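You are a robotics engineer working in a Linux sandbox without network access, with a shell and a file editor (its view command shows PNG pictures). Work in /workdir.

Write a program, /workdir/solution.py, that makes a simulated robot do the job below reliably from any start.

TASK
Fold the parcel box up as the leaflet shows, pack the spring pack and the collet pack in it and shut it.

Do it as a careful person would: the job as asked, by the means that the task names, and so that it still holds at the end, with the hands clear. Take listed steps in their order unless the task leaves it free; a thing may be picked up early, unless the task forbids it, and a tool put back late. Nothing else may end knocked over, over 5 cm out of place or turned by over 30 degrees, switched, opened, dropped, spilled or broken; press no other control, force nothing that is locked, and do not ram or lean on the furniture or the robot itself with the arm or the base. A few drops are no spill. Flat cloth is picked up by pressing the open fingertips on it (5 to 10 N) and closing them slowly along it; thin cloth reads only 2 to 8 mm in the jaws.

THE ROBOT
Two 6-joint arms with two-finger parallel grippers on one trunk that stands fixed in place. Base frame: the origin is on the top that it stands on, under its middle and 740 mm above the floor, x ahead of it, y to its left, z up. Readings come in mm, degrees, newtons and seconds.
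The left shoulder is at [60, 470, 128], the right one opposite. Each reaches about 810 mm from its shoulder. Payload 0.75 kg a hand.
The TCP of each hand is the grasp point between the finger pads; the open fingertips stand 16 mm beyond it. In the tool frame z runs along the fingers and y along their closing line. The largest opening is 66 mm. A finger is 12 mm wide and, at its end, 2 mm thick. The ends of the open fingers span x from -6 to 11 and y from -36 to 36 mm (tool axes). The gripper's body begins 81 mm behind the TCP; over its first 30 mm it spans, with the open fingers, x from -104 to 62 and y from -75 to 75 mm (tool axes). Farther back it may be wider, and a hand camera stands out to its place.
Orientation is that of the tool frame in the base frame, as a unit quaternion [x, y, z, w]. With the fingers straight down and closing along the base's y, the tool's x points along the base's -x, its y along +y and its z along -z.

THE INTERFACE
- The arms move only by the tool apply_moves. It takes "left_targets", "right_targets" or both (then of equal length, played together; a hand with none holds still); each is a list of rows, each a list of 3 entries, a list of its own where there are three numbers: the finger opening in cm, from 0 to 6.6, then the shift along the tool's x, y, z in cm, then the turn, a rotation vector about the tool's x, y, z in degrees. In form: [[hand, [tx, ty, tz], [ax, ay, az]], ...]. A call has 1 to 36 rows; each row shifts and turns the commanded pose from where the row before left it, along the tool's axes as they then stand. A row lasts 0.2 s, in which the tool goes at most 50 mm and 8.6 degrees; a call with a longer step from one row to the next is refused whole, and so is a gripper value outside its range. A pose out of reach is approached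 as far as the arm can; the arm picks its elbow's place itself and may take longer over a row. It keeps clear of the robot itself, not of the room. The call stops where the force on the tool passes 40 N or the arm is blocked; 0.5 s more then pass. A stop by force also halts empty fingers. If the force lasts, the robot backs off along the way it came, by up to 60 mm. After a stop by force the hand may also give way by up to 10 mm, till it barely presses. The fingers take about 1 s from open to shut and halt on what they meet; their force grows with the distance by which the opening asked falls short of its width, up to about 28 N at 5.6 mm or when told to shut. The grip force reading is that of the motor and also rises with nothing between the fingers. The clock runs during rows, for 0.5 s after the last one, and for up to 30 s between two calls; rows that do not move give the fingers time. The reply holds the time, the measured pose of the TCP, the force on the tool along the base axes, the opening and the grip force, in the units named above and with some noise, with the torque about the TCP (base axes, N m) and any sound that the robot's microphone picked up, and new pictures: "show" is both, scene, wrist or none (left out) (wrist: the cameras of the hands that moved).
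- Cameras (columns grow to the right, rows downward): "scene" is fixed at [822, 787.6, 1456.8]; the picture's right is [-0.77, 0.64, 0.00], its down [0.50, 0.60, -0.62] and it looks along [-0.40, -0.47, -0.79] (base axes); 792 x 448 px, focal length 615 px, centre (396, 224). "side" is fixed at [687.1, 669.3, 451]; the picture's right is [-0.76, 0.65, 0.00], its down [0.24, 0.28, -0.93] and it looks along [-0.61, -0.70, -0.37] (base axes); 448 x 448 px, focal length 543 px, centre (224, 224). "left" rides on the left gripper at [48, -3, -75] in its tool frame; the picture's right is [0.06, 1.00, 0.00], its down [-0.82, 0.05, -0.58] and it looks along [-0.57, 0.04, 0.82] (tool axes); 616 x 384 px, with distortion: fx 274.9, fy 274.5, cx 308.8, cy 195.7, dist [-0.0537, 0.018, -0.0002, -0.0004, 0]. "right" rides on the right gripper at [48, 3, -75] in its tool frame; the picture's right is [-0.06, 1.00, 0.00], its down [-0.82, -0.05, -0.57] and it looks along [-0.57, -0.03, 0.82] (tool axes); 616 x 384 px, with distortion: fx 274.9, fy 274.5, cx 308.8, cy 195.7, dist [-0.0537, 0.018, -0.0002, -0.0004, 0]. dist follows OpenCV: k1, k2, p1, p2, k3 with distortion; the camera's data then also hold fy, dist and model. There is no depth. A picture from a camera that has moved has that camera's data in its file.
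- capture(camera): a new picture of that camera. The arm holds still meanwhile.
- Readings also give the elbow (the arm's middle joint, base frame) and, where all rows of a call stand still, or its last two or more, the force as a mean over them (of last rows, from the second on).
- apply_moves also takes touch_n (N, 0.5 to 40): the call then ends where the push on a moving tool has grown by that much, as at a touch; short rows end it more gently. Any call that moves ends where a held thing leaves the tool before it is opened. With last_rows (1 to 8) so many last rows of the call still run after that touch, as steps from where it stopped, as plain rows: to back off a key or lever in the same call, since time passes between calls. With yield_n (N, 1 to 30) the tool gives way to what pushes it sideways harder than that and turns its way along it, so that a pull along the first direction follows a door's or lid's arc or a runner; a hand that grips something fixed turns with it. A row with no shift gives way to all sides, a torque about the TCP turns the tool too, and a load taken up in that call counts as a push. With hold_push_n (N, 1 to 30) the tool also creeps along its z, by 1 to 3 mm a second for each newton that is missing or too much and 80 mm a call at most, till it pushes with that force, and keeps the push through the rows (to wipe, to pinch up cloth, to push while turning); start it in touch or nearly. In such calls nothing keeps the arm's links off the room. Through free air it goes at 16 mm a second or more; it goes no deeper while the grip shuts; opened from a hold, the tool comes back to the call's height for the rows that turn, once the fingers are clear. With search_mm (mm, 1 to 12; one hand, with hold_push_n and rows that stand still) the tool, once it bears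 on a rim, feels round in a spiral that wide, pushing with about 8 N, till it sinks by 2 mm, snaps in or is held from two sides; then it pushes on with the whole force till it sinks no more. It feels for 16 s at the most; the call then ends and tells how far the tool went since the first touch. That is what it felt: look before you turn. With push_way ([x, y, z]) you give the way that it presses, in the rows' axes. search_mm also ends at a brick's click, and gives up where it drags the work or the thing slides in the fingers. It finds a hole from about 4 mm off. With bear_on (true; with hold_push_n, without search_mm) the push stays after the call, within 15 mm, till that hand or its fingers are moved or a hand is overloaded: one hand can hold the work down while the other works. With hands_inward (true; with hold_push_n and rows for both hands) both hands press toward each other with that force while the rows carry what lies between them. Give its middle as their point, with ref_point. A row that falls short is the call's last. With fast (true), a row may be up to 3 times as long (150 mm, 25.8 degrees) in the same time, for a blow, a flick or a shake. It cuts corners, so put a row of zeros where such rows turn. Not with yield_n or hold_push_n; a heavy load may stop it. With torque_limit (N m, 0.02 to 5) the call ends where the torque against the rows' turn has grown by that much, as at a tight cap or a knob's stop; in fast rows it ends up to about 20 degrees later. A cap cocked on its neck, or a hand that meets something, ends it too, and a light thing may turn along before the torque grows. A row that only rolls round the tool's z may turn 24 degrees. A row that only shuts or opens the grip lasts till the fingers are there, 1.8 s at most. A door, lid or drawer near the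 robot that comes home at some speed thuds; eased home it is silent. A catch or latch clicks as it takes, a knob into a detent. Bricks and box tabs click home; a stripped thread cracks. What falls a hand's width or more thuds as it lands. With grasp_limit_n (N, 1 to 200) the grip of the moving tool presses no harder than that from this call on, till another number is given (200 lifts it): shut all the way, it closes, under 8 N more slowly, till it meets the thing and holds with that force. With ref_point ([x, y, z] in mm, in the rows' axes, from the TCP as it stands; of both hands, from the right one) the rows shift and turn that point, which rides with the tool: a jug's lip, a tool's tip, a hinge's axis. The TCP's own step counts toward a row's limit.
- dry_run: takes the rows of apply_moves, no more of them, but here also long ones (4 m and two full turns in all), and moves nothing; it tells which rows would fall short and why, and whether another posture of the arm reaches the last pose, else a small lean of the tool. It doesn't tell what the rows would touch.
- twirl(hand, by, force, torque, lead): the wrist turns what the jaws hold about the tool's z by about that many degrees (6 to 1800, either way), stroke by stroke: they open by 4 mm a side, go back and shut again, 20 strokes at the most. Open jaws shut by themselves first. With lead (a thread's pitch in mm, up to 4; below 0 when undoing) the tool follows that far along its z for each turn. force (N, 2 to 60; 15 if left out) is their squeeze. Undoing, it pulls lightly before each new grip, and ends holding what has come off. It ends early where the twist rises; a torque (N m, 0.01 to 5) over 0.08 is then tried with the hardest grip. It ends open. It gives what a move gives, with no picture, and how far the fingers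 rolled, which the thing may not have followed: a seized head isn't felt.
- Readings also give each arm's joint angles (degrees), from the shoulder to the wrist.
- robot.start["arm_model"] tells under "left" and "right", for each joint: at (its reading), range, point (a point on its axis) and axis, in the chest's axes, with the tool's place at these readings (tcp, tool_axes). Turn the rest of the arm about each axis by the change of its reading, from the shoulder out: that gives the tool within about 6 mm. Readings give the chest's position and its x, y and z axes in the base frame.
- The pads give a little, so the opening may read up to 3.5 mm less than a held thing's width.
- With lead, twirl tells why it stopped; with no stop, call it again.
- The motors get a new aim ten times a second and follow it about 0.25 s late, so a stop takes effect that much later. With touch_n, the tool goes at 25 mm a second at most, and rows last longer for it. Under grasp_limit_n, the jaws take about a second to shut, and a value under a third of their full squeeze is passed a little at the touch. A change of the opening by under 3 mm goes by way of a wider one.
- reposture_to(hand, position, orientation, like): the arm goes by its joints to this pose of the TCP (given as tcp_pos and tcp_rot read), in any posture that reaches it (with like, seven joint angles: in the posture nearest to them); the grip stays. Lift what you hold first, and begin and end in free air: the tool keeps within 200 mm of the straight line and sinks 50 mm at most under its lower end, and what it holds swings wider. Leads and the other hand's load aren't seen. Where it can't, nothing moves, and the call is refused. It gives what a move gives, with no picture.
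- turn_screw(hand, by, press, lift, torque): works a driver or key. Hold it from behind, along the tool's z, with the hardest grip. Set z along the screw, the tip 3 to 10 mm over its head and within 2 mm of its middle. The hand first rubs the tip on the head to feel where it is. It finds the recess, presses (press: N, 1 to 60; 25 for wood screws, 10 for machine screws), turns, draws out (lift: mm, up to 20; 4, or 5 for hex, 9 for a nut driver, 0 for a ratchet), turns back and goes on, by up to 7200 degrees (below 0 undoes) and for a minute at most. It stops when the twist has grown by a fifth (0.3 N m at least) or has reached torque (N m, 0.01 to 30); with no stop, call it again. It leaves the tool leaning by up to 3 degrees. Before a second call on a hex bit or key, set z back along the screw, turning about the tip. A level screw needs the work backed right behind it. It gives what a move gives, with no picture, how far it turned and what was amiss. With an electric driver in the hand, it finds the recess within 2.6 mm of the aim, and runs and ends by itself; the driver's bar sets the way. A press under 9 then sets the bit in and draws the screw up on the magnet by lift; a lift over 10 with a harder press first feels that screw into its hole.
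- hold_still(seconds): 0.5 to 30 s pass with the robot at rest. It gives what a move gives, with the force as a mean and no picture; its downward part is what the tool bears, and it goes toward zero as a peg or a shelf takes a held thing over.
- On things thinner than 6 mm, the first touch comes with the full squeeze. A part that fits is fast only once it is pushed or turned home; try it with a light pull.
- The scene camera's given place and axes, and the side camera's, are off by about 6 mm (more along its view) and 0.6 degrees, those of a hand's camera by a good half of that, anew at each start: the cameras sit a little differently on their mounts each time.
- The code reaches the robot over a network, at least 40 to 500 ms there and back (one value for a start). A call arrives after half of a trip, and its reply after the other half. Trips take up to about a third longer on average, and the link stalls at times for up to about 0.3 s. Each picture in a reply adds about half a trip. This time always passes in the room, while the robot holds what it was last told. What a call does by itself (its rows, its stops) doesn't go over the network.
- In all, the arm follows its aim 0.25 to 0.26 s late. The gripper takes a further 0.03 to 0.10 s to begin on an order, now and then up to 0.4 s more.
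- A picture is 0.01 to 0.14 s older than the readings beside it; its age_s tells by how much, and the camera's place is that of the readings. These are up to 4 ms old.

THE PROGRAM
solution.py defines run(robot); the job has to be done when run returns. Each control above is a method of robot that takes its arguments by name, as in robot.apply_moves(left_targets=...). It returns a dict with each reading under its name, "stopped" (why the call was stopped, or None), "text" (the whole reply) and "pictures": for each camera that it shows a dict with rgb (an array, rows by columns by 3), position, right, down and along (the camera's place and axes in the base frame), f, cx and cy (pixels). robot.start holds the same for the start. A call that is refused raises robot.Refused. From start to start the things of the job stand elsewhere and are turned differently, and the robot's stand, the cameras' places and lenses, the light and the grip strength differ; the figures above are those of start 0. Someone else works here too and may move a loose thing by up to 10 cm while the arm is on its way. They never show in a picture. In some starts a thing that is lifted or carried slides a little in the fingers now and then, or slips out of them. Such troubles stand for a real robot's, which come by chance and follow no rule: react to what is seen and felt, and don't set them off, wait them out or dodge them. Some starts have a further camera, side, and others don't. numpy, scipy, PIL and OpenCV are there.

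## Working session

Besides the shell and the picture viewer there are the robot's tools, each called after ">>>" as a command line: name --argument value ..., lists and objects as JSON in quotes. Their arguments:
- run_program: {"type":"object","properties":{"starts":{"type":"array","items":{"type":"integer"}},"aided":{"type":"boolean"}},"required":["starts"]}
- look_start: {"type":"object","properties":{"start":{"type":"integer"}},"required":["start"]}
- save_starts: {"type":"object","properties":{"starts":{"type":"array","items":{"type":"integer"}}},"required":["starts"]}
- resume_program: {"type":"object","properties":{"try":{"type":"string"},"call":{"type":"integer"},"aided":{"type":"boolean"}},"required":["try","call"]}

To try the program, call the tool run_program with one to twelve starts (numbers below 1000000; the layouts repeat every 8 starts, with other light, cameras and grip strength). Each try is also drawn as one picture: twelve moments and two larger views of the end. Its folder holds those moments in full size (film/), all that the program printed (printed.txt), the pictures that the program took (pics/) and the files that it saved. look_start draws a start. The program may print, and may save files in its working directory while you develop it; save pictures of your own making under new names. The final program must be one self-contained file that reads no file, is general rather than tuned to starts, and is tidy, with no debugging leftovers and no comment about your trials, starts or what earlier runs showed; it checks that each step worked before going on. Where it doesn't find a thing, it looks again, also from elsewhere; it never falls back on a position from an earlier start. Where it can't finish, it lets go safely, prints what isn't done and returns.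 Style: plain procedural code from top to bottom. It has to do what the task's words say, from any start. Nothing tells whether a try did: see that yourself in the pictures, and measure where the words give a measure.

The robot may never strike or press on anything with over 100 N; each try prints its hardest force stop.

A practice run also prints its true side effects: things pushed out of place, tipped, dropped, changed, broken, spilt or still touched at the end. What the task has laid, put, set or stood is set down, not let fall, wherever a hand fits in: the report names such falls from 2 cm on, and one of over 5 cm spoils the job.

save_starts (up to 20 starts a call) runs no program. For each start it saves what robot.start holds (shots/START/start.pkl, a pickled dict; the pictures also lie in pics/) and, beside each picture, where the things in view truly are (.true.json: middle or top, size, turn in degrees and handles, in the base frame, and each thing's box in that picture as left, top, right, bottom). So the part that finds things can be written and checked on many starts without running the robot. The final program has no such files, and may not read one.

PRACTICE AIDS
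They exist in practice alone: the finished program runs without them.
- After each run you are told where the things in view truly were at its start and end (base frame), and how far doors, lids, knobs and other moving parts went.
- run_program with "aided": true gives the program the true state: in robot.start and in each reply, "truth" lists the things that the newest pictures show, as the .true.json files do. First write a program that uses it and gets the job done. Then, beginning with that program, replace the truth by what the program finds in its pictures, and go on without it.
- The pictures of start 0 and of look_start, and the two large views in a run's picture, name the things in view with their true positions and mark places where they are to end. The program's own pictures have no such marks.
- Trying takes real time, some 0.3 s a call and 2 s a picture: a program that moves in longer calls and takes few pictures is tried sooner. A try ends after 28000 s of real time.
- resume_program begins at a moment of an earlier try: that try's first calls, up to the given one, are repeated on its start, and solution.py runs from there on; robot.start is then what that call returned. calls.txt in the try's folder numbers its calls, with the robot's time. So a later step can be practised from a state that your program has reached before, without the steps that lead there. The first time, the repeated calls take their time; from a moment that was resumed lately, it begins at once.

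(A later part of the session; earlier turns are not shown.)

```bash
cd /workdir; cat dev/a_core.py dev/b_card.py
```

```text
import re

import cv2
import numpy as np
from scipy.optimize import least_squares
from scipy.spatial.transform import Rotation as Rot

HANDS = ('left', 'right')
J6 = [0, 1, 3, 4, 5, 6]
UP = np.array([0, 0, 1.0])
S = {}


class Mishap(Exception):
    """A step went wrong and has to be tried again."""


class Stuck(Exception):
    """A step keeps going wrong."""


def unit(v):
    v = np.asarray(v, float)
    return v / np.linalg.norm(v)


def rotm(v):
    return cv2.Rodrigues(np.asarray(v, float))[0]


def rotv(R):
    return Rot.from_matrix(R).as_rotvec()


def mat(p, R=None):
    T = np.eye(4)
    T[:3, 3] = p
    if R is not None:
        T[:3, :3] = R
    return T


def inv(T):
    return mat(-T[:3, :3].T @ T[:3, 3], T[:3, :3].T)


def at(T, p):
    return np.asarray(p, float) @ T[:3, :3].T + T[:3, 3]


def turned(point, turn):
    """The motion that turns about this point by this rotation vector."""
    R = rotm(turn)
    return mat(point - R @ point, R)


def frame(z, x):
    z = unit(z)
    x = unit(np.asarray(x, float) - z * np.dot(x, z))
    return np.column_stack([x, np.cross(z, x), z])


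def ortho(R):
    u, _, v = np.linalg.svd(R)
    return u @ v


def blend(A, B, s):
    return mat(A[:3, 3] + s * (B[:3, 3] - A[:3, 3]), A[:3, :3] @ rotm(s * rotv(A[:3, :3].T @ B[:3, :3])))


def gap(A, B):
    return np.linalg.norm(A[:3, 3] - B[:3, 3]), np.degrees(np.linalg.norm(rotv(A[:3, :3].T @ B[:3, :3])))


def cross(a, b):
    return np.stack([a[..., 1] * b[..., 2] - a[..., 2] * b[..., 1], a[..., 2] * b[..., 0] - a[..., 0] * b[..., 2],
                     a[..., 0] * b[..., 1] - a[..., 1] * b[..., 0]], -1)


def fk(A, q):
    R, t = np.eye(3), np.zeros(3)
    pts, axs = np.zeros((6, 3)), np.zeros((6, 3))
    for i in range(6):
        pts[i], axs[i] = R @ A['pt'][i] + t, R @ A['ax'][i]
        Q = rotm(axs[i] * (q[i] - A['at'][i]))
        R, t = Q @ R, Q @ (t - pts[i]) + pts[i]
    return mat(t, R) @ A['T'], pts, axs


def jac(T, pts, axs):
    return np.vstack([cross(axs, T[:3, 3] - pts).T, axs.T])


def ik(A, T, q):
    q = np.array(q, float)
    W = np.array([1, 1, 1, 200, 200, 200.])
    for _ in range(50):
        F, pts, axs = fk(A, q)
        e = np.r_[T[:3, 3] - F[:3, 3], rotv(T[:3, :3] @ F[:3, :3].T)] * W
        if np.abs(e).max() < 0.02:
            break
        J = jac(F, pts, axs) * W[:, None]
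        d = np.linalg.solve(J.T @ J + 10 * np.eye(6), J.T @ e)
        q = np.clip(q + d * min(1, 0.4 / np.abs(d).max()), *A['lim'].T)
    return q, np.abs(e).max()


def read_pose(r, h):
    return mat(r[h + '_tcp_pos'], Rot.from_quat(r[h + '_tcp_rot']).as_matrix())


def read_q(r, h):
    return ik({**S[h], 'lim': S[h]['lim'] + [-1, 1]}, S[h]['stand'] @ read_pose(r, h), np.radians(np.array(r[h + '_joint angles'])[J6]))[0]


def true_pose(h):
    return fk(S[h], S[h]['q'] + S[h]['off'])[0]


def goal(h):
    return fk(S[h], S[h]['goal'])[0]


def begin(robot):
    r = robot.start
    S.update(robot=robot, last=r, folds=dict.fromkeys(PANELS, 0.0))
    for h in HANDS:
        m = r['arm_model'][h]
        o = np.array([0, 0, r['chest position'][2]], float)
        S[h] = dict(at=np.radians(np.array(m['at'])[J6]), lim=np.radians(np.array(m['range'])[J6]),
                    pt=np.array(m['point'])[J6] + o, ax=np.array([unit(m['axis'][i]) for i in J6]),
                    T=mat(np.array(m['tcp']) + o, ortho(np.array(m['tool_axes']).T)),
                    off=np.zeros(6), stand=np.eye(4), grip=66.0, servo=np.array([0.18, 0.10, 0.2, 0.42]), way=np.zeros(6))
        S[h]['cov'] = np.diag(np.r_[np.zeros(6), 0.04, 0.03, 0.2, 0.1] ** 2)
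        S[h]['q'] = read_q(r, h)
        if h in r['pictures']:  # DEBUG
            S[h]['mount'] = inv(read_pose(r, h)) @ given_pose(r['pictures'][h])
        resync(h)


def lag_terms(A, q, way):
    """How far each joint rests from its aim: a fixed part, and a part linear in the servo figures (radians)."""
    _, pts, _ = fk(A, q)
    r = np.linalg.norm((pts - pts[1])[:, :2], axis=1) * np.sign((pts - pts[1])[:, :2] @ (pts[4] - pts[1])[:2])
    load = (7.2 * r[2] + 3.3 * r[3] + 2.8 * r[4] + 7.1 * r[5]) / 1000
    L = np.zeros((6, 4))
    L[1, :2] = load, -way[1] * (load + 4.5)
    L[2, 2:] = 1, -way[2]
    return np.radians(-way * [0.14, 0, 0, 0.16, 0.27, 0.15]), np.radians(L)


def lag(A, q, way):
    fixed, L = lag_terms(A, q, way)
    return fixed + L @ A['servo']


def resync(h):
    A = S[h]
    A['way'] = np.zeros(6)
    A['goal'] = A['q'] + A['off']
    A['cmd'] = fk(A, A['q'] - lag(A, A['q'], A['way']))[0]
    doubt(h)


def doubt(h):
    """Take the robot's hidden aim for this hand to be only roughly known."""
    A, X = S[h], np.eye(6)
    X[:3, 3:] = cross(np.eye(3), -A['cmd'][:3, 3]).T
    A['cov'][:6, :], A['cov'][:, :6] = 0, 0
    A['cov'][:6, :6] = X @ np.diag(np.array([4, 4, 7, 0.012, 0.012, 0.012]) ** 2) @ X.T


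def learn(h):
    """After a free move, refine the estimate of the robot's hidden aim and of the joints' friction."""
    A = S[h]
    qc, _ = ik(A, A['cmd'], A['q'])
    F, pts, axs = fk(A, qc)
    X = np.eye(6)
    X[:3, 3:] = cross(np.eye(3), F[:3, 3]).T
    fixed, L = lag_terms(A, A['q'], A['way'])
    H = np.hstack([np.linalg.pinv(jac(F, pts, axs)) @ X, L])
    y = A['q'] - qc - fixed - L @ A['servo']
    sd = np.radians([0.1, 0.2, 0.18, 0.2, 0.2, 0.25]) + np.radians([.1, .8, .3, .1, .2, .1]) * (1 - np.abs(A['way']))
    C = H @ A['cov'] @ H.T
    sd *= np.maximum(1, np.abs(y) / np.sqrt(np.diag(C) + sd ** 2) / 1.5)
    K = A['cov'] @ H.T @ np.linalg.inv(C + np.diag(sd ** 2))
    x = K @ y
    A['cov'] = A['cov'] - K @ H @ A['cov']
    A['cmd'] = mat(x[:3], rotm(x[3:6])) @ A['cmd']
    A['servo'] = A['servo'] + x[6:]


def note(r):
    S['last'] = r
    for h in HANDS:
        S[h]['q'] = read_q(r, h)
    record(r)  # DEBUG


def play(tracks, rest=1, free=(), **options):
    """Run joint tracks {hand: [(q, grip), ...]} of equal length, with the joints' lag made up for."""
    rows, steps = {h: [] for h in tracks}, []
    for i in range(len(next(iter(tracks.values())))):
        aims = {}
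        for h, track in tracks.items():
            A, (q, grip) = S[h], track[i]
            A['way'] = np.clip(A['way'] + (q - A['goal']) / np.radians(0.15), -1, 1)
            A['goal'], A['grip'] = q, grip
            aims[h] = fk(A, q - A['off'] - lag(A, q, A['way']))[0]
        n = 1 + int(max(max(d / 49, a / 8.4) for d, a in (gap(S[h]['cmd'], aims[h]) for h in tracks)))
        steps += [i] * n
        for h in tracks:
            start = S[h]['cmd']
            rows[h] += [row_to(h, blend(start, aims[h], k / n)) for k in range(1, n + 1)]
    for h in tracks:
        rows[h] += [row_to(h, S[h]['cmd'])] * rest
    for i in range(0, len(steps) + rest, 36):
        extra = options if i + 36 >= len(steps) + rest else {}
        r = S['robot'].apply_moves(**{h + '_targets': rows[h][i:i + 36] for h in tracks}, **extra)
        note(r)
        if r['stopped'] or 'out of reach' in r['text']:
            print('STOP', r['stopped'], [l for l in r['text'].split('\n') if 'out of reach' in l])  # DEBUG
            held = {h: [(S[h]['goal'], S[h]['grip'])] * (steps[-1] + 1 if steps else 1) for h in HANDS}
            for h in HANDS if r['stopped'] else tracks:
                resync(h)
            row = re.search(r'row (\d+)', r['stopped'] or '')
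            if not row or 'left the tool' not in r['stopped']:
                raise Mishap(r['stopped'] or 'a pose was out of reach')
            done = steps[min(i + int(row[1]), len(steps) - 1)] if steps else 0
            return play({h: (tracks.get(h) or held[h])[done:] for h in HANDS}, rest, **options)
    for h in free:
        learn(h)


def row_to(h, aim):
    D, S[h]['cmd'] = inv(S[h]['cmd']) @ aim, aim
    return [float(S[h]['grip']) / 10, (D[:3, 3] / 10).tolist(), np.degrees(rotv(D[:3, :3])).tolist()]


def move(paths, step=25, turn=5, joints=False, **options):
    """Move through the waypoints {hand: [(pose, grip), ...]}, straight or by the joints."""
    tracks = {h: [] for h in paths}
    now = {h: (S[h]['goal'], S[h]['grip']) for h in paths}
    for i in range(max(len(p) for p in paths.values())):
        legs, n = {}, 1
        for h, path in paths.items():
            T, grip = path[min(i, len(path) - 1)]
            start = fk(S[h], now[h][0])[0]
            T = start if T is None else T
            d, a = gap(start, T)
            q = None
            if joints:
                q = solve(h, T)
                a = max(a, np.degrees(np.abs(q - now[h][0]).max()) * 0.7)
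            legs[h] = start, T, q, now[h][1] if grip is None else grip
            n = max(n, int(np.ceil(d / step)), int(np.ceil(a / turn)))
        for h, (start, T, end, grip) in legs.items():
            q0, g0 = now[h]
            q = q0
            for k in range(1, n + 1):
                if joints:
                    q = q0 + (end - q0) * k / n
                else:
                    q, miss = ik(S[h], blend(start, T, k / n), q)
                    if miss > 3:
                        raise Mishap(f'the {h} hand cannot reach its place')
                tracks[h].append((q, grip))
            now[h] = q, grip
    play(tracks, **options)


def solve(h, T):
    """Joint angles for a pose, in the elbow-up posture with the wrist bent down."""
    A = S[h]
    best = None
    wrist = at(T, [0, 0, -200])[:2] - A['pt'][1][:2]
    side = 1 if h == 'right' else -1
    for roll in (0, 1.8, -1.8):
        q, miss = ik(A, T, [side * np.arctan2(wrist[1], wrist[0]), 0.3, 1.4, 0, 1.2, roll])
        cost = miss + 5 * (q[4] < 0) + 0.1 * abs(q[3])
        if best is None or cost < best[0]:
            best = cost, q, miss
        if cost < 0.3:
            break
    if best[2] > 3:
        raise Mishap(f'the {h} hand cannot reach its place')
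    return best[1]


def plan_frame(x, y, yaw):
    """The box's own frame: a away from the mast, b toward the front wall, z up; mirrored if the front is on the right."""
    front = np.array([np.sin(yaw), -np.cos(yaw), 0])
    out = np.array([front[1], -front[0], 0]) * np.sign(front[1])
    return mat([x, y, 0], np.column_stack([out, front, [0, 0, 1]]))


def tool(p, z, x, tip=(0, 0, 16)):
    """The tool pose that puts its point tip at p, with its axes z and x; all in the box's frame."""
    B = S['box']
    R = frame(B[:3, :3] @ np.asarray(z, float), B[:3, :3] @ np.asarray(x, float))
    tip = np.array(tip, float) * [1, np.linalg.det(B[:3, :3]), 1]
    return mat(at(B, p) - R @ tip, R)


def pressed(h, T, force, tip=(0, 0, 16)):
    """The aim that makes a hand which is stopped at pose T push with this force (N, in the box's frame)."""
    q = solve(h, T)
    F, pts, axs = fk(S[h], q)
    arms = cross(axs, at(F, np.array(tip) * [1, np.linalg.det(S['box'][:3, :3]), 1]) - pts) / 1000
    return fk(S[h], q + arms @ (S['box'][:3, :3] @ np.asarray(force, float)) / [140, 260, 450, 60, 180, 20])[0]


def both(half):
    return half + [(-a, b) for a, b in half[::-1]]


def make_panels():
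    """Each panel of the flat blank: its parent, a point on its crease, the way out from there, and its outline."""
    panels = dict(
        base=(None, (0, 0), (0, 1), both([(91.2, -96.6), (91.2, 96.6)])),
        front=('base', (0, 96.6), (0, 1), both([(92.4, 96.6), (92.4, 149.6)])),
        top=('front', (0, 149.6), (0, 1), both([(88.8, 149.6), (88.8, 156.5)])),
        inner=('top', (0, 156.5), (0, 1), both([(88.8, 156.5), (86, 208), (66, 208), (66, 210.9), (35, 210.9), (35, 208)])),
        back=('base', (0, -96.6), (0, -1), both([(91.3, -149.5), (91.3, -96.6)])),
        lid=('back', (0, -149.5), (0, -1), both([(87, -332.6), (87, -149.5)])),
        flap=('lid', (0, -332.6), (0, -1), both([(70, -376.6), (82, -332.6)])))
    for s in (1, -1):
        panels['side', s] = 'base', (91.2 * s, 0), (s, 0), [(s * a, b) for a, b in [(91.2, -93.1), (144.3, -93.1), (144.3, 93.1), (91.2, 93.1)]]
        panels['wing', s] = 'lid', (87 * s, 0), (s, 0), [(s * a, -b) for a, b in [(87, 155), (100, 158.5), (116.4, 175.7), (131.7, 204), (131.7, 308), (87, 325)]]
        for e in (1, -1):
            panels['ear', s, e] = ('side', s), (0, 93.1 * e), (0, e), [(s * a, e * b) for a, b in [(94.7, 93.1), (142.4, 93.1), (142.4, 133), (132.8, 152.5), (94.7, 152.5)]]
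    return panels


PANELS = make_panels()
PACKS = dict(spring=(110, 2, 0), collet=(75, 0, 2))


def panel_pose(name, folds):
    """Where a panel of the flat blank goes, in the box's frame, with the creases at these angles (degrees)."""
    parent, point, out, _ = PANELS[name]
    if parent is None:
        return np.eye(4)
    p = np.array([*point, 1.5])
    R = rotm(np.array([out[1], -out[0], 0]) * np.radians(folds[name]))
    return panel_pose(parent, folds) @ mat(p - R @ p, R)
```

```bash
cd /workdir; cat dev/c_see.py
```

```text
def make_rims():
    """A map of the flat blank's panels (1 mm a pixel), and points along their rims: panel, place, way out, cut or creased."""
    chart, rims = np.full((620, 320), 255, np.uint8), []
    for i, (name, (_, _, _, outline)) in enumerate(PANELS.items()):
        poly = np.array(outline, float)
        cv2.fillPoly(chart, [np.int32((poly + CHART) * 16)], i, shift=4)
        sense = np.sign(cv2.contourArea(np.float32(poly), True))
        creases = [(point, out) for n, (parent, point, out, _) in PANELS.items() if parent and name in (n, parent)]
        for p, q in zip(poly, np.roll(poly, -1, 0)):
            length = np.linalg.norm(q - p)
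            way = (q - p) / length
            cut = not any(np.abs((np.array([p, q]) - point) @ out).max() < 0.01 for point, out in creases)
            if length > 12:
                rims += [[i, *(p + s * way), sense * way[1], -sense * way[0], cut] for s in np.linspace(3, length - 3, int(length / 5))]
    return chart, np.array(rims)


CHART = np.array([160, 390])
MAP, RIMS = make_rims()


def all_panels(box, folds):
    return np.array([box @ panel_pose(name, folds) for name in PANELS])


def pixel(image, uv, outside=0):
    u, v = np.rint(uv[..., 0]).astype(int), np.rint(uv[..., 1]).astype(int)
    inside = (u >= 0) & (v >= 0) & (u < image.shape[1]) & (v < image.shape[0])
    return np.where(inside, image[v * inside, u * inside], outside)


def given_pose(picture):
    return mat(picture['position'], ortho(np.column_stack([picture[k] for k in ('right', 'down', 'along')])))


def warmth(rgb):
    return (rgb[..., 0] - rgb[..., 2]) / (rgb.sum(-1) + 30)


def white_balance(pictures):
    """Colour gains that give card its usual hue in this camera."""
    rgb = np.concatenate([np.float32(p['rgb'][::4, ::4]).reshape(-1, 3) for p in pictures])
    tone = np.median(rgb[(warmth(rgb) > 0.03) & (rgb.max(1) > 80)], 0)
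    return np.float32([0.394, 0.342, 0.264]) * tone.sum() / tone


def make_view(picture, T, gain):
    """A picture with its camera, and maps of what looks like card, like the bench and like the robot."""
    rgb = np.float32(picture['rgb']) * gain
    soft = cv2.GaussianBlur(rgb, (0, 0), 0.8)
    warm, light = warmth(soft), soft.max(2)
    dark = cv2.morphologyEx(np.uint8((light < 70) & (warm > -0.06)), cv2.MORPH_OPEN, np.ones((7, 7)))
    return dict(T=T, rgb=soft, f=np.array([picture['f'], picture.get('fy', picture['f'])]), centre=np.array([picture['cx'], picture['cy']]),
                dist=picture.get('dist', np.zeros(5)), card=(warm > 0.05) & (light > 60), bench=warm < -0.04,
                free=cv2.dilate(dark, np.ones((7, 7))) == 0, shade=cv2.GaussianBlur(rgb[..., 0] - 0.5 * rgb[..., 2], (0, 0), 0.6))


def project(view, T, points):
    p = (points - T[:3, 3]) @ T[:3, :3]
    x = p[..., :2] / np.maximum(p[..., 2:], 1)
    r = np.minimum((x * x).sum(-1, keepdims=True), 3)
    return view['centre'] + view['f'] * x * (1 + r * (view['dist'][0] + r * view['dist'][1]))


def rays(view, T, uv):
    x = y = (uv - view['centre']) / view['f']
    for _ in range(4):
        r = np.minimum((x * x).sum(-1, keepdims=True), 3)
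        x = y / (1 + r * (view['dist'][0] + r * view['dist'][1]))
    return np.concatenate([x, np.ones_like(x[..., :1])], -1) @ T[:3, :3].T


def first_hit(poses, eye, ways):
    """Which panel each ray meets first (-1: none)."""
    depth, which = np.full(len(ways), np.inf), np.full(len(ways), -1)
    for i, P in enumerate(poses):
        o, d = at(inv(P), eye), ways @ P[:3, :3]
        t = (3 * (o[2] > 1.5) - o[2]) / np.where(np.abs(d[:, 2]) > 1e-6, d[:, 2], 1e-6)
        hit = (pixel(MAP, o[:2] + t[:, None] * d[:, :2] + CHART, 255) == i) & (t > 0) & (t < depth)
        depth[hit], which[hit] = t[hit], i
    return which


def rim_points(poses, panel, local):
    return np.einsum('nij,nj->ni', poses[panel, :3, :3], local) + poses[panel, :3, 3]


def rims_in_view(view, T, poses):
    """The rim points that should show as edges: their panel, place on it, pixel, way out in the picture, and whether bench lies beyond."""
    panel, eye = RIMS[:, 0].astype(int), T[:3, 3]
    eyes = np.array([at(inv(P), eye) for P in poses])[panel]
    local, out = np.c_[RIMS[:, 1:3], 3.0 * (eyes[:, 2] > 1.5)], np.c_[RIMS[:, 3:5], np.zeros(len(RIMS))]
    uv, beside, beyond, under = (project(view, T, rim_points(poses, panel, p)) for p in (local, local + cross(out, UP), local + out, local * [1, 1, -1] + 3 * UP))
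    normal = (beside - uv)[:, ::-1] * [1, -1]
    normal *= (np.sign(((beyond - uv) * normal).sum(1)) / (np.linalg.norm(normal, axis=1) + 1e-9))[:, None]
    thick = ((under - uv) * normal).sum(1)
    inner, outer = (first_hit(poses, eye, rays(view, T, uv + d[:, None] * normal)) for d in (np.full(len(uv), -3.0), np.maximum(thick, 0) + 3))
    edge = first_hit(poses, eye, rays(view, T, uv - normal))
    ahead = (rim_points(poses, panel, local) - eye) @ T[:3, 2] > 30
    keep = ahead & (inner == panel) & (edge == panel) & ((outer < 0) | (RIMS[:, 5] > 0) & (thick > 1) & (outer != panel))
    return panel[keep], local[keep], uv[keep], normal[keep], outer[keep] < 0


def find_edges(view, uv, normal, clear, width):
    """Where the card's face ends along each normal, and which of these edges are real ones."""
    steps = np.arange(-width - 0.5, width + 0.6, 0.5)
    line = np.float32(uv[:, None] + steps[:, None] * normal[:, None])
    shade = cv2.remap(view['shade'], line[..., 0], line[..., 1], cv2.INTER_LINEAR, borderMode=cv2.BORDER_REPLICATE)
    line, normals = line[:, 1:-1], normal[:, None]
    drop = (shade[:, :-2] - shade[:, 2:]) / (np.abs(shade[:, :-2]) + 25)
    bench = pixel(view['bench'], line + 3 * normals) | pixel(view['bench'], line + 7 * normals)
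    sound = pixel(view['free'], line) & pixel(view['card'], line - 2.5 * normals) & (bench | ~clear[:, None])
    best, rows = np.clip((drop * sound * (1 - 0.3 * (steps[1:-1] / width) ** 2)).argmax(1), 1, drop.shape[1] - 2), np.arange(len(uv))
    slope = shade[:, :-2] - shade[:, 2:]
    before, peak, after = (slope[rows, best + i] for i in (-1, 0, 1))
    shift = steps[1:-1][best] + np.clip(0.25 * (after - before) / np.maximum(2 * peak - before - after, 1e-3), -0.7, 0.7)
    return uv + shift[:, None] * normal, (sound[rows, best] > 0) & (drop[rows, best] > 0.08)


def shifted(box, a, b, turn):
    return box @ mat([a, b, 0], rotm([0, 0, turn]))


def search_box(view, box, folds, reach, turns, margin):
    """The place near box where most of its outline has card inside and bench outside, and the share of it that does."""
    grid = np.arange(-reach, reach + 1, margin)
    shifts = np.stack(np.meshgrid(grid, grid, [0]), -1).reshape(-1, 1, 3)
    best = 0, box
    for turn in np.radians(turns):
        B = shifted(box, 0, 0, turn)
        poses = all_panels(B, folds)
        panel, local, _, normal, clear = rims_in_view(view, view['T'], poses)
        points, normal = rim_points(poses, panel, local)[clear][::3], normal[clear][::3]
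        uv = project(view, view['T'], points + shifts)
        step = normal * (margin * view['f'][0] / np.linalg.norm(points - view['T'][:3, 3], axis=1))[:, None]
        score = (pixel(view['card'], uv - step) & pixel(view['bench'], uv + step)).sum(1) / max(len(points), 40)
        if score.max() > best[0]:
            best = score.max(), mat(shifts[score.argmax(), 0]) @ B
    return best


def fit_edges(views, box, folds, loose, slack, widths):
    """Fit the box's place, the loose creases (name: degrees) and the cameras (slack: mm, degrees) to the edges in the views."""
    names = [n for n in loose if n in PANELS]
    spread = np.r_[np.array(loose.get('box', (0, 0)))[[0, 0, 1]] * [1, 1, np.pi / 180], [loose[n] for n in names],
                   np.tile(np.repeat([slack[0], np.radians(slack[1])], 3), len(views))]

    def state(x):
        x = x * spread
        return (shifted(box, *x[:3]), {**folds, **{n: folds[n] + d for n, d in zip(names, x[3:])}},
                [v['T'] @ mat(c[:3], rotm(c[3:])) for v, c in zip(views, x[3 + len(names):].reshape(-1, 6))])

    def misses(x):
        B, angles, cameras = state(x)
        poses = all_panels(B, angles)
        return np.concatenate([((project(v, T, rim_points(poses, panel, local)) - uv) * normal).sum(1)
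                               for v, T, (panel, local, uv, normal) in zip(views, cameras, matches)])

    x, unit_steps = np.zeros(len(spread)), np.eye(len(spread))
    for width in widths:
        B, angles, cameras = state(x)
        matches, expected = [], []
        for v, T in zip(views, cameras):
            panel, local, uv, normal, clear = rims_in_view(v, T, all_panels(B, angles))
            found, real = find_edges(v, uv, normal, clear, width)
            matches.append((panel[real], local[real], found[real], normal[real]))
            expected.append(panel[pixel(v['free'], uv) > 0])
        r = misses(x)
        J = np.column_stack([(misses(x + 0.01 * e) - r) / 0.01 for e in unit_steps])
        step, noise = np.zeros(len(x)), max(0.6, width / 4)
        for scale in (3, 2, 1, 1):
            weight = 1 / (1 + ((r + J @ step) / noise / scale) ** 2) ** 2 / (2 * noise) ** 2
            H = J.T @ (J * weight[:, None]) + unit_steps
            step = -np.linalg.solve(H, J.T @ (weight * r) + x)
        x += step
    good = np.concatenate([m[0] for m in matches])[np.abs(misses(x)) < 1.2]
    B, angles, cameras = state(x)
    return dict(box=B, folds=angles, cameras=cameras, cover=np.linalg.inv(H) * np.outer(spread, spread),
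                seen=np.bincount(good, minlength=len(PANELS)), expected=np.bincount(np.concatenate(expected), minlength=len(PANELS)))


def camera_pose(h, q):
    return fk(S[h], q + S[h]['off'])[0] @ S[h]['mount']


def calibrate(shots, box):
    """Correct each arm's model from views (hand, joints, picture) of the flat blank; give the blank's place and how many views agree."""
    spread = np.r_[np.tile(np.r_[np.full(6, 0.035), 5, 5, 0.006, 0.006, 3, 3, 6, 0.006, 0.006, 0.006], 2), 100, 100, 0.5]

    def state(x):
        x = x * spread
        return {h: (y[:6], mat([*y[6:8], 0]) @ turned(S[h]['pt'][0] * [1, 1, 0], [*y[8:10], 0]), S[h]['mount'] @ mat(y[10:13], rotm(y[13:])))
                for h, y in zip(HANDS, x[:32].reshape(2, 16))}, shifted(box, *x[32:])

    def camera(h, q, off, stand, mount):
        return stand @ fk(S[h], q + S[h]['off'] + off)[0] @ mount

    def misses(x):
        arms, B = state(x)
        errors = [(inv(B @ T) @ camera(h, q, *arms[h]), L) for h, q, T, L in sights]
        return np.concatenate([L @ np.r_[D[:3, 3], rotv(D[:3, :3])] for D, L in errors] + [x])

    x = np.zeros(len(spread))
    for rough in (True, False):
        (arms, B), sights = state(x), []
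        for h, q, picture in shots:
            view = make_view(picture, camera(h, q, *arms[h]), S[h]['gain'])
            near = search_box(view, B, S['folds'], 64, np.arange(-9, 10, 1.5), 8)[1] if rough else B
            fit = fit_edges([view], near, S['folds'], {}, *(((12, 4), (16, 12, 8, 6, 4, 3, 2, 2)) if rough else ((6, 1.2), (6, 4, 3, 2, 2))))
            if fit['seen'].sum() > 50:
                cover = fit['cover'][-6:, -6:] + np.diag(np.repeat([0.2, 0.001], 3) ** 2)
                sights.append((h, q, inv(near) @ fit['cameras'][0], np.linalg.cholesky(np.linalg.inv(cover)).T))
        result = least_squares(misses, least_squares(misses, x, loss='soft_l1').x, loss='cauchy', f_scale=2.5)
        x = result.x
    agree = [s[0] for s, miss in zip(sights, result.fun[:-len(x)].reshape(-1, 6)) if np.abs(miss).max() < 3]
    S['dbg'] = result, sights  # DEBUG
    return (*state(x), min(agree.count(h) for h in HANDS))


def correct_arm(h, off, stand, mount):
    A = S[h]
    A.update(off=A['off'] + off, goal=A['goal'] + off, mount=mount, pt=at(stand, A['pt']), ax=A['ax'] @ stand[:3, :3].T,
             lim=A['lim'] + np.c_[np.maximum(off, 0), np.minimum(off, 0)], **{k: stand @ A[k] for k in ('stand', 'T', 'cmd')})


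def search_pack(view, name, centre, reach, cell, floor):
    """Where a white label lies in a rim of the pack's colour: how clearly, and the pack's pose."""
    length, strong, weak = PACKS[name]
    tint = np.log((view['rgb'][..., strong] + 10) / (view['rgb'][..., weak] + 10))
    maps = np.dstack([np.abs(tint) + (view['rgb'].max(2) < 90), tint]).astype(np.float32)
    grid = np.arange(-reach - 60, reach + 61, cell)
    plane = np.stack(np.meshgrid(grid, grid, [0]), -1)[:, :, 0]
    best = 0, None
    for yaw in np.radians(np.arange(0, 180, 2 * cell)):
        T = mat([*centre[:2], floor + 18], rotm([0, 0, yaw]))
        uv = np.float32(project(view, view['T'], at(T, plane)))
        flat, sides = cv2.remap(maps, uv[..., 0], uv[..., 1], cv2.INTER_LINEAR), []
        for axis, half, window in ((1, length / 2, (2, 30)), (0, 22.5, (length / 3, 2))):
            band = cv2.blur(flat, tuple(int(w / cell) | 1 for w in window))
            sides += [np.roll(band[..., 1], round(s * (half - 2.5) / cell), axis) - np.roll(band[..., 0], round(s * (half - 8) / cell), axis) for s in (1, -1)]
        sides[2:] = [np.roll(side, round(s * length / 4 / cell), 1) for side in sides[2:] for s in (1, -1)]
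        score = (np.min(sides, 0) + 0.3 * np.mean(sides, 0)) * (np.hypot(plane[..., 0], plane[..., 1]) <= reach)
        if score.max() > best[0]:
            best = score.max(), T @ mat(plane.reshape(-1, 3)[score.argmax()] - [0, 0, 18])
    return best
```

```bash
cd /workdir; cat dev/d_steps.py
```

```text
def toward(h):
    """The way from the box toward this hand's shoulder."""
    return np.array([0, 1.0 if h == S['F'] else -1.0, 0])


def tilted(way, degrees):
    """The upward direction, tilted toward way."""
    return np.sin(np.radians(degrees)) * np.asarray(way, float) + np.cos(np.radians(degrees)) * UP


def raised(T, height):
    return mat(T[:3, 3] + height * UP, T[:3, :3])


def holding_pose(h, a, b, lean):
    return tool([a, b, 3], -tilted(toward(h), lean), toward(h), (8, 0, 16))


def rest_pose(h):
    return tool(toward(h) * 190 + [20, 0, 170], -tilted(toward(h), 10), toward(h))


def hover(**poses):
    """Go through free air to where a step begins."""
    hands = [S[role] for role in poses]
    move({S[role]: [pose] for role, pose in poses.items()}, joints=True, rest=2)
    for h in hands:
        if gap(true_pose(h), goal(h))[0] > 6:
            print('ASTRAY', h, gap(true_pose(h), goal(h)))  # DEBUG
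            doubt(h)
        learn(h)


def hold_down(h, T, force=22):
    move({h: [(raised(T, 12), None)]}, free=[h])
    move({h: [(T, None), (pressed(h, T, -force * UP), None)]}, step=8)


def lift_off(h, T):
    move({h: [(T, None), (raised(T, 90), None)]})


def check_grip(h, least, most):
    if not least <= S['last'][h + '_grip_width'] <= most:
        raise Mishap(f"the {h} hand's grip reads {S['last'][h + '_grip_width']} mm")


def on_panel(name, folds, along, r, face=0):
    """A point r from a panel's crease, and the panel's outward direction, with the creases at these angles."""
    _, point, out, _ = PANELS[name]
    P, out = panel_pose(name, {**S['folds'], **folds}), np.array([*out, 0.0])
    return at(P, np.array([*point, 1.5 + 1.5 * face]) + along * np.abs(out[[1, 0, 2]]) + r * out), P[:3, :3] @ out


def flap_grasp(name, folds, along, x, r=22, slant=0):
    p, way = on_panel(name, folds, along, r)
    return tool(p, -way - slant * np.array(x), x, (3, 0, 16))


def edge_finger(h, name, along, x, angle, r, lean, gap=66, force=0):
    """The pose and opening that put the outer fingertip under a flap, r from its crease, bearing on it with this force."""
    out = np.array([*PANELS[name][2], 0.0])
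    tip = 3, np.sign(np.cross(-UP, x) @ out) * gap / 2, 16
    T = tool(on_panel(name, {name: angle}, along, r, -1)[0], -tilted(out, lean), x, tip)
    return pressed(h, T, force * tilted(-out, angle), tip), gap


def bend_over(h, name, along, x, r, start, most):
    """Pinch a flap that stands between the fingers and bend it far over, so that it stays up."""
    move({h: [(flap_grasp(name, {name: start}, along, x, r), grip) for grip in (14, 0)]}, step=6, rest=3)
    check_grip(h, 0.8, 12)
    other = HANDS[h == HANDS[0]]
    move({other: [(true_pose(other), 0), (true_pose(other) @ mat([0, 0, -90]), 0), (rest_pose(other), 66)]})
    move({h: [(flap_grasp(name, {name: t}, along, x, r), 0) for t in [*range(start, most, 10), *range(most, 79, -10)]]}, step=6)
    move({h: [(None, 40)]}, rest=3)
    move({h: [(raised(goal(h), 80), None)]})
    S['folds'][name] = most / 2


def seat_in_slit(s):
    """Take a back ear by its two edges: one fingertip against its outer edge, the other in the slit beside it."""
    h = S['K']
    for gap in (46.6, 45.7, 47.5, 44.8):
        tip = 3, np.sign(np.cross(-UP, toward(h))[0]) * s * gap / 2, 16

        def finger(lean, out=0, z=0, down=0, push=0):
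            T = tool([s * (142.4 + out), -103, z], -tilted([s, 0, 0], lean), toward(h), tip)
            return pressed(h, T, [-s * push, 0, -down]), gap

        def height():
            return at(true_pose(h), np.multiply(tip, [1, np.linalg.det(S['box'][:3, :3]), 1]))[2]

        move({h: [finger(5, 5, 30), finger(5, 5, 10)]}, free=[h], rest=2)
        move({h: [finger(5, 5, 0, 5), finger(5, 5, 0, 5), finger(5, 0, 0, 5, 13)]}, step=5)
        bench = height()
        print('   set', gap, round(bench, 1), S['last'][h + '_grip_width'])  # DEBUG
        move({h: [finger(2, 0, 0, 6, 8), finger(-0.5, 0, 0, 14, 4)]}, step=5, rest=2)
        print('   seat', round(height(), 1), S['last'][h + '_grip_width'])  # DEBUG
        if height() < min(bench + 1.2, 1.9):
            move({h: [(finger(0, 0, 0, 7)[0], 0)]}, rest=3)
            return check_grip(h, 42, 50)
        move({h: [finger(0, 0, 0), finger(0, 1, 12)]}, step=5)
    raise Mishap('the finger does not find the slit beside the ear')


def fold_side(s):
    """Prise a side wall off the bench by its back ear, sweep it up and bend it over."""
    h, other, name = S['K'], S['F'], ('side', s)

    def pinch(angle, out=0, z=0):
        P = panel_pose(name, {name: angle})
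        return tool(at(P, [s * (118.5 + out), -103, z]), -P[:3, 2], toward(h), (3, 0, 16))

    def finger(*place):
        return edge_finger(h, name, -72, toward(h), *place)

    hold = holding_pose(other, max(0, 155 - S['box'][0, 3]), 3, 50)
    hover(K=(pinch(0, 0, 90), 60), F=(hold @ mat([0, 0, -90]), 0))
    hold_down(other, hold, 20)
    if S['folds'][name] < 14:
        seat_in_slit(s)
        move({h: [(pinch(t), 0) for t in range(0, 41, 4)]}, step=3)
        edge('prised', h, name, -103, 53.1, 0)  # DEBUG
        check_grip(h, 42, 50)
        move({h: [(pinch(18), 0), (pinch(18, 2, 1), 52), (pinch(18, 3, 22), 52)]}, step=3)
    else:
        move({h: [finger(50, 90, 0)]})
    move({h: [finger(35, 66, 0), finger(14, 62, 8)]}, step=8, free=[h])
    move({h: [finger(0, 59, 14, 66, -3), finger(0, 59, 14, 66, -3), finger(0, 43, 14, 66, -3)]}, step=5)
    edge('under', h, name, -72, 53.1, np.sign(np.cross(-UP, toward(h))[0]) * s)  # DEBUG
    move({h: [finger(t, 43 - t / 10, 14 - t / 20, 66 - t / 2, min(7, t / 3)) for t in range(10, 81, 10)]}, step=6)
    edge('swept', h, name, -72, 53.1, 0)  # DEBUG
    bend_over(h, name, -72, toward(h), 22, 80, 140)


def side_grasp(s, angle, height=0):
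    return raised(flap_grasp(('side', s), {('side', s): angle}, -42, toward(S['K']), 24, 0.62), height)


def take_side(s):
    h = S['K']
    hover(K=(side_grasp(s, 86, 80), 48))
    move({h: [(side_grasp(s, 86, 38), 48)]}, free=[h])
    move({h: [(side_grasp(s, 86), 48), (side_grasp(s, 86), 0)]}, step=12, rest=4)
    check_grip(h, 0.8, 6)


def release_side(s):
    move({S['K']: [(side_grasp(s, 86), 0), (side_grasp(s, 86), 40)]}, step=10, rest=3)
    move({S['K']: [(side_grasp(s, 86, 80), 40)]})


def crease_top():
    """Tip the blank to get a finger under the inner wall, and fold that over while the front wall is held down."""
    h, other, x = S['F'], S['K'], np.array([-1.0, 0, 0])

    def finger(*place):
        return edge_finger(h, 'top', -10, x, *place)

    hold = holding_pose(other, -10, 117, 50)
    hover(F=(raised(finger(2, 70, 45)[0], 90), 66))
    move({h: [finger(3, 70, 45)]}, free=[h])
    take_side(-1)
    move({other: [(side_grasp(-1, 86, 40), 0)]}, step=10, rest=2)
    snap('tipped')
    move({h: [finger(3, 47, 45)]}, step=6)
    release_side(-1)
    edge('propped', h, 'top', -10, 58.4, 1)  # DEBUG
    hover(K=(hold @ mat([0, 0, -90]), 0))
    hold_down(other, hold)
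    edge('held', h, 'top', -10, 58.4, 1)  # DEBUG
    move({h: [finger(t, min(47, 58 - t * 0.3), 45 - t * 0.32, 66 - t * 0.6, t / 11) for t in np.linspace(8, 66, 8)]}, step=5)
    edge('swept', h, 'top', -10, 58.4, 1)  # DEBUG
    bend_over(h, 'top', -10, x, 27, 66, 140)


def slide_blank(to):
    """Slide the blank along the bench with both hands pressed on it."""
    def holds():
        return {S['F']: holding_pose(S['F'], 0, 20, 12), S['K']: holding_pose(S['K'], 0, -225, 12)}

    hover(**{role: (raised(holds()[S[role]], 90), 40) for role in 'FK'})
    move({h: [(raised(T, 12), 40)] for h, T in holds().items()}, free=HANDS)
    move({h: [(T, 40), (pressed(h, T, -9 * UP), 40)] for h, T in holds().items()}, step=8)
    S['box'], drag = blend(S['box'], to, 1.12), {h: np.zeros(3) for h in HANDS}
    for _ in range(3):
        move({h: [(mat(drag[h]) @ pressed(h, T, -9 * UP), 40)] for h, T in holds().items()}, step=10, turn=2, rest=2)
        drag = {h: drag[h] + (T - true_pose(h))[:3, 3] * [1, 1, 0] for h, T in holds().items()}
    snap('slid')
    move({h: [(raised(T, 5), 40)] for h, T in holds().items()}, step=4)
    move({h: [(raised(T, 90), 40)] for h, T in holds().items()})
    S['box'] = to


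def fold_ear(s, e):
    name, (role, helper) = ('ear', s, e), 'FK'[::e]
    h, other = S[role], S[helper]

    def grasp(angle, lift=0, out=0):
        P = panel_pose(name, {('side', s): 85, name: angle})
        return tool(at(P, [s * (121 + lift), e * 127, 1.5 - out]), P[:3, :3] @ [-s, 0, 0], P[:3, :3] @ [0, e, 0], (3, 0, 16))

    hold, start = holding_pose(other, 0, -175 * e, 10), S['folds'][name]
    hover(**{role: (grasp(start, 80, 5), 48), helper: (raised(hold, 90), 50)})
    hold_down(other, hold, 15)
    move({h: [(grasp(start, 0, 5), 48), (grasp(start), 0)]}, step=12, rest=5)
    check_grip(h, 0.8, 6)
    move({h: [(grasp(t), 0) for t in [*np.linspace(start, 144, 19), *range(134, 69, -8)]]}, turn=8)
    move({h: [(grasp(70), 24), (grasp(70), 24), (grasp(70, 80), 24)]})
    lift_off(other, hold)
    S['folds'][name] = 70


def raise_front():
    h, other, out = S['F'], S['K'], np.array([0, 1.0, 0])

    def finger(p, lean):
        return tool(p, -tilted(out, lean), [-1, 0, 0], (3, 33, 16)), 66

    def push(angle):
        return finger(on_panel('front', dict(front=angle), 0, 44, -1)[0], 42 + angle / 8)

    hold = holding_pose(other, 0, -45, 30)
    hover(F=finger([0, 215, 90], 42), K=(raised(hold, 90), 0))
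    hold_down(other, hold)
    move({h: [finger([0, 210, 45], 42), finger([0, 175, 9], 42), finger([0, 163, 4], 42)]}, step=12, free=[h])
    move({h: [push(t) for t in range(5, 101, 5)]}, step=6)
    snap('pushed')
    move({h: [push(t) for t in range(90, 39, -10)] + [finger([0, 160, 40], 45), finger([0, 170, 110], 40)]}, step=10)
    lift_off(other, hold)
    S['folds'].update(front=54, top=66)


def two_tips(outer, inner, a=0, x=-1):
    """The pose and opening that put the fingertips at these places (b, z), across the front wall."""
    d = np.subtract(outer, inner)
    return tool([a, *np.add(outer, inner) / 2], [0, d[1], -d[0]], [x, 0, 0], (3, 0, 16)), np.linalg.norm(d) - 2


def front_pinch(lean=0):
    return tool([0, 93, 14], -tilted([0, 1, 0], lean), [-1, 0, 0], (3, 0, 16))


def stand_side(s):
    """Turn a side wall upright, so that its ear springs in under the front wall's top."""
    take_side(s)
    move({S['K']: [(side_grasp(s, t), 0) for t in (90, 100)]}, turn=3, rest=4)
    snap('side'); where(S['K'])
    release_side(s)


def roll_front():
    """Stand the front wall up, roll the inner wall over the ears and rock it till its tabs click into their slots."""
    h, other = S['F'], S['K']
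    front, top = S['folds']['front'], S['folds']['top'] + S['folds']['inner']

    def roof(front, top, above=0, force=0):
        inner, slope = at(panel_pose('top', dict(front=front, top=top)), [0, 197.6, 0])[1:], np.radians(max(135, front + top))
        T, gap = two_tips(inner - 44 * np.array([np.cos(slope), np.sin(slope)]), inner)
        return pressed(h, T @ mat([0, 0, -above]), -force * tilted([0, 1, 0], 90 - front), (3, 22, 16)), gap

    def straddle(outer, angle):
        T, gap = two_tips(outer, on_panel('inner', dict(front=90, top=90, inner=angle), 0, 42, -1)[0][1:])
        return pressed(h, T, -6 * tilted([0, 1, 0], angle)), gap

    hold = holding_pose(other, 0, -70, 34)
    hover(F=roof(front, top, 50), K=(raised(hold, 90), 0))
    hold_down(other, hold)
    move({h: [roof(front, top, 10)]}, free=[h])
    move({h: [roof(front + t * (84 - front), top + t * (91 - top), 0, 4 + 16 * t * t) for t in np.linspace(0, 1, 9)]}, step=5, turn=3)
    snap('roof')
    S['folds'].update(front=90, top=85)
    move({other: [(hold, 0), (raised(hold, 110), 0)]})
    for s in (-1, 1):
        stand_side(s)
    hover(K=(raised(hold, 90), 0))
    hold_down(other, hold)
    snap('held')
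    move({h: [straddle((98, 60), 4), straddle((109, 58), 6), straddle((108, 36), 6), straddle((101, 16), 8)]}, step=5, turn=4)
    snap('astride')
    move({h: [straddle((99, 15), angle) for angle in (20, 35, 50, 65)]}, step=4, turn=3, rest=2)
    snap('rolled')
    move({h: [(front_pinch(), None)]}, step=2, turn=3, rest=2)
    move({h: [(None, 0)]}, rest=6)
    snap('pinched'); where(h)
    clicks = 0
    for lean in (9, -7, 11, -9, 13, -11):
        move({h: [(front_pinch(lean), 0)]}, turn=2, rest=3)
        snap(f'rock{lean}'); where(h)
        clicks += S['last']['text'].count('click')
        if clicks > 1:
            break
    move({h: [(front_pinch(), 0)]}, turn=2)
    move({h: [(None, 40)]}, rest=3)
    move({h: [(raised(goal(h), 70), None)]})
    lift_off(other, hold)
    S['folds'].update({'front': 90, 'top': 80, 'inner': 100, **{k: 89 for s in (1, -1) for k in (('side', s), ('ear', s, 1))}})
```

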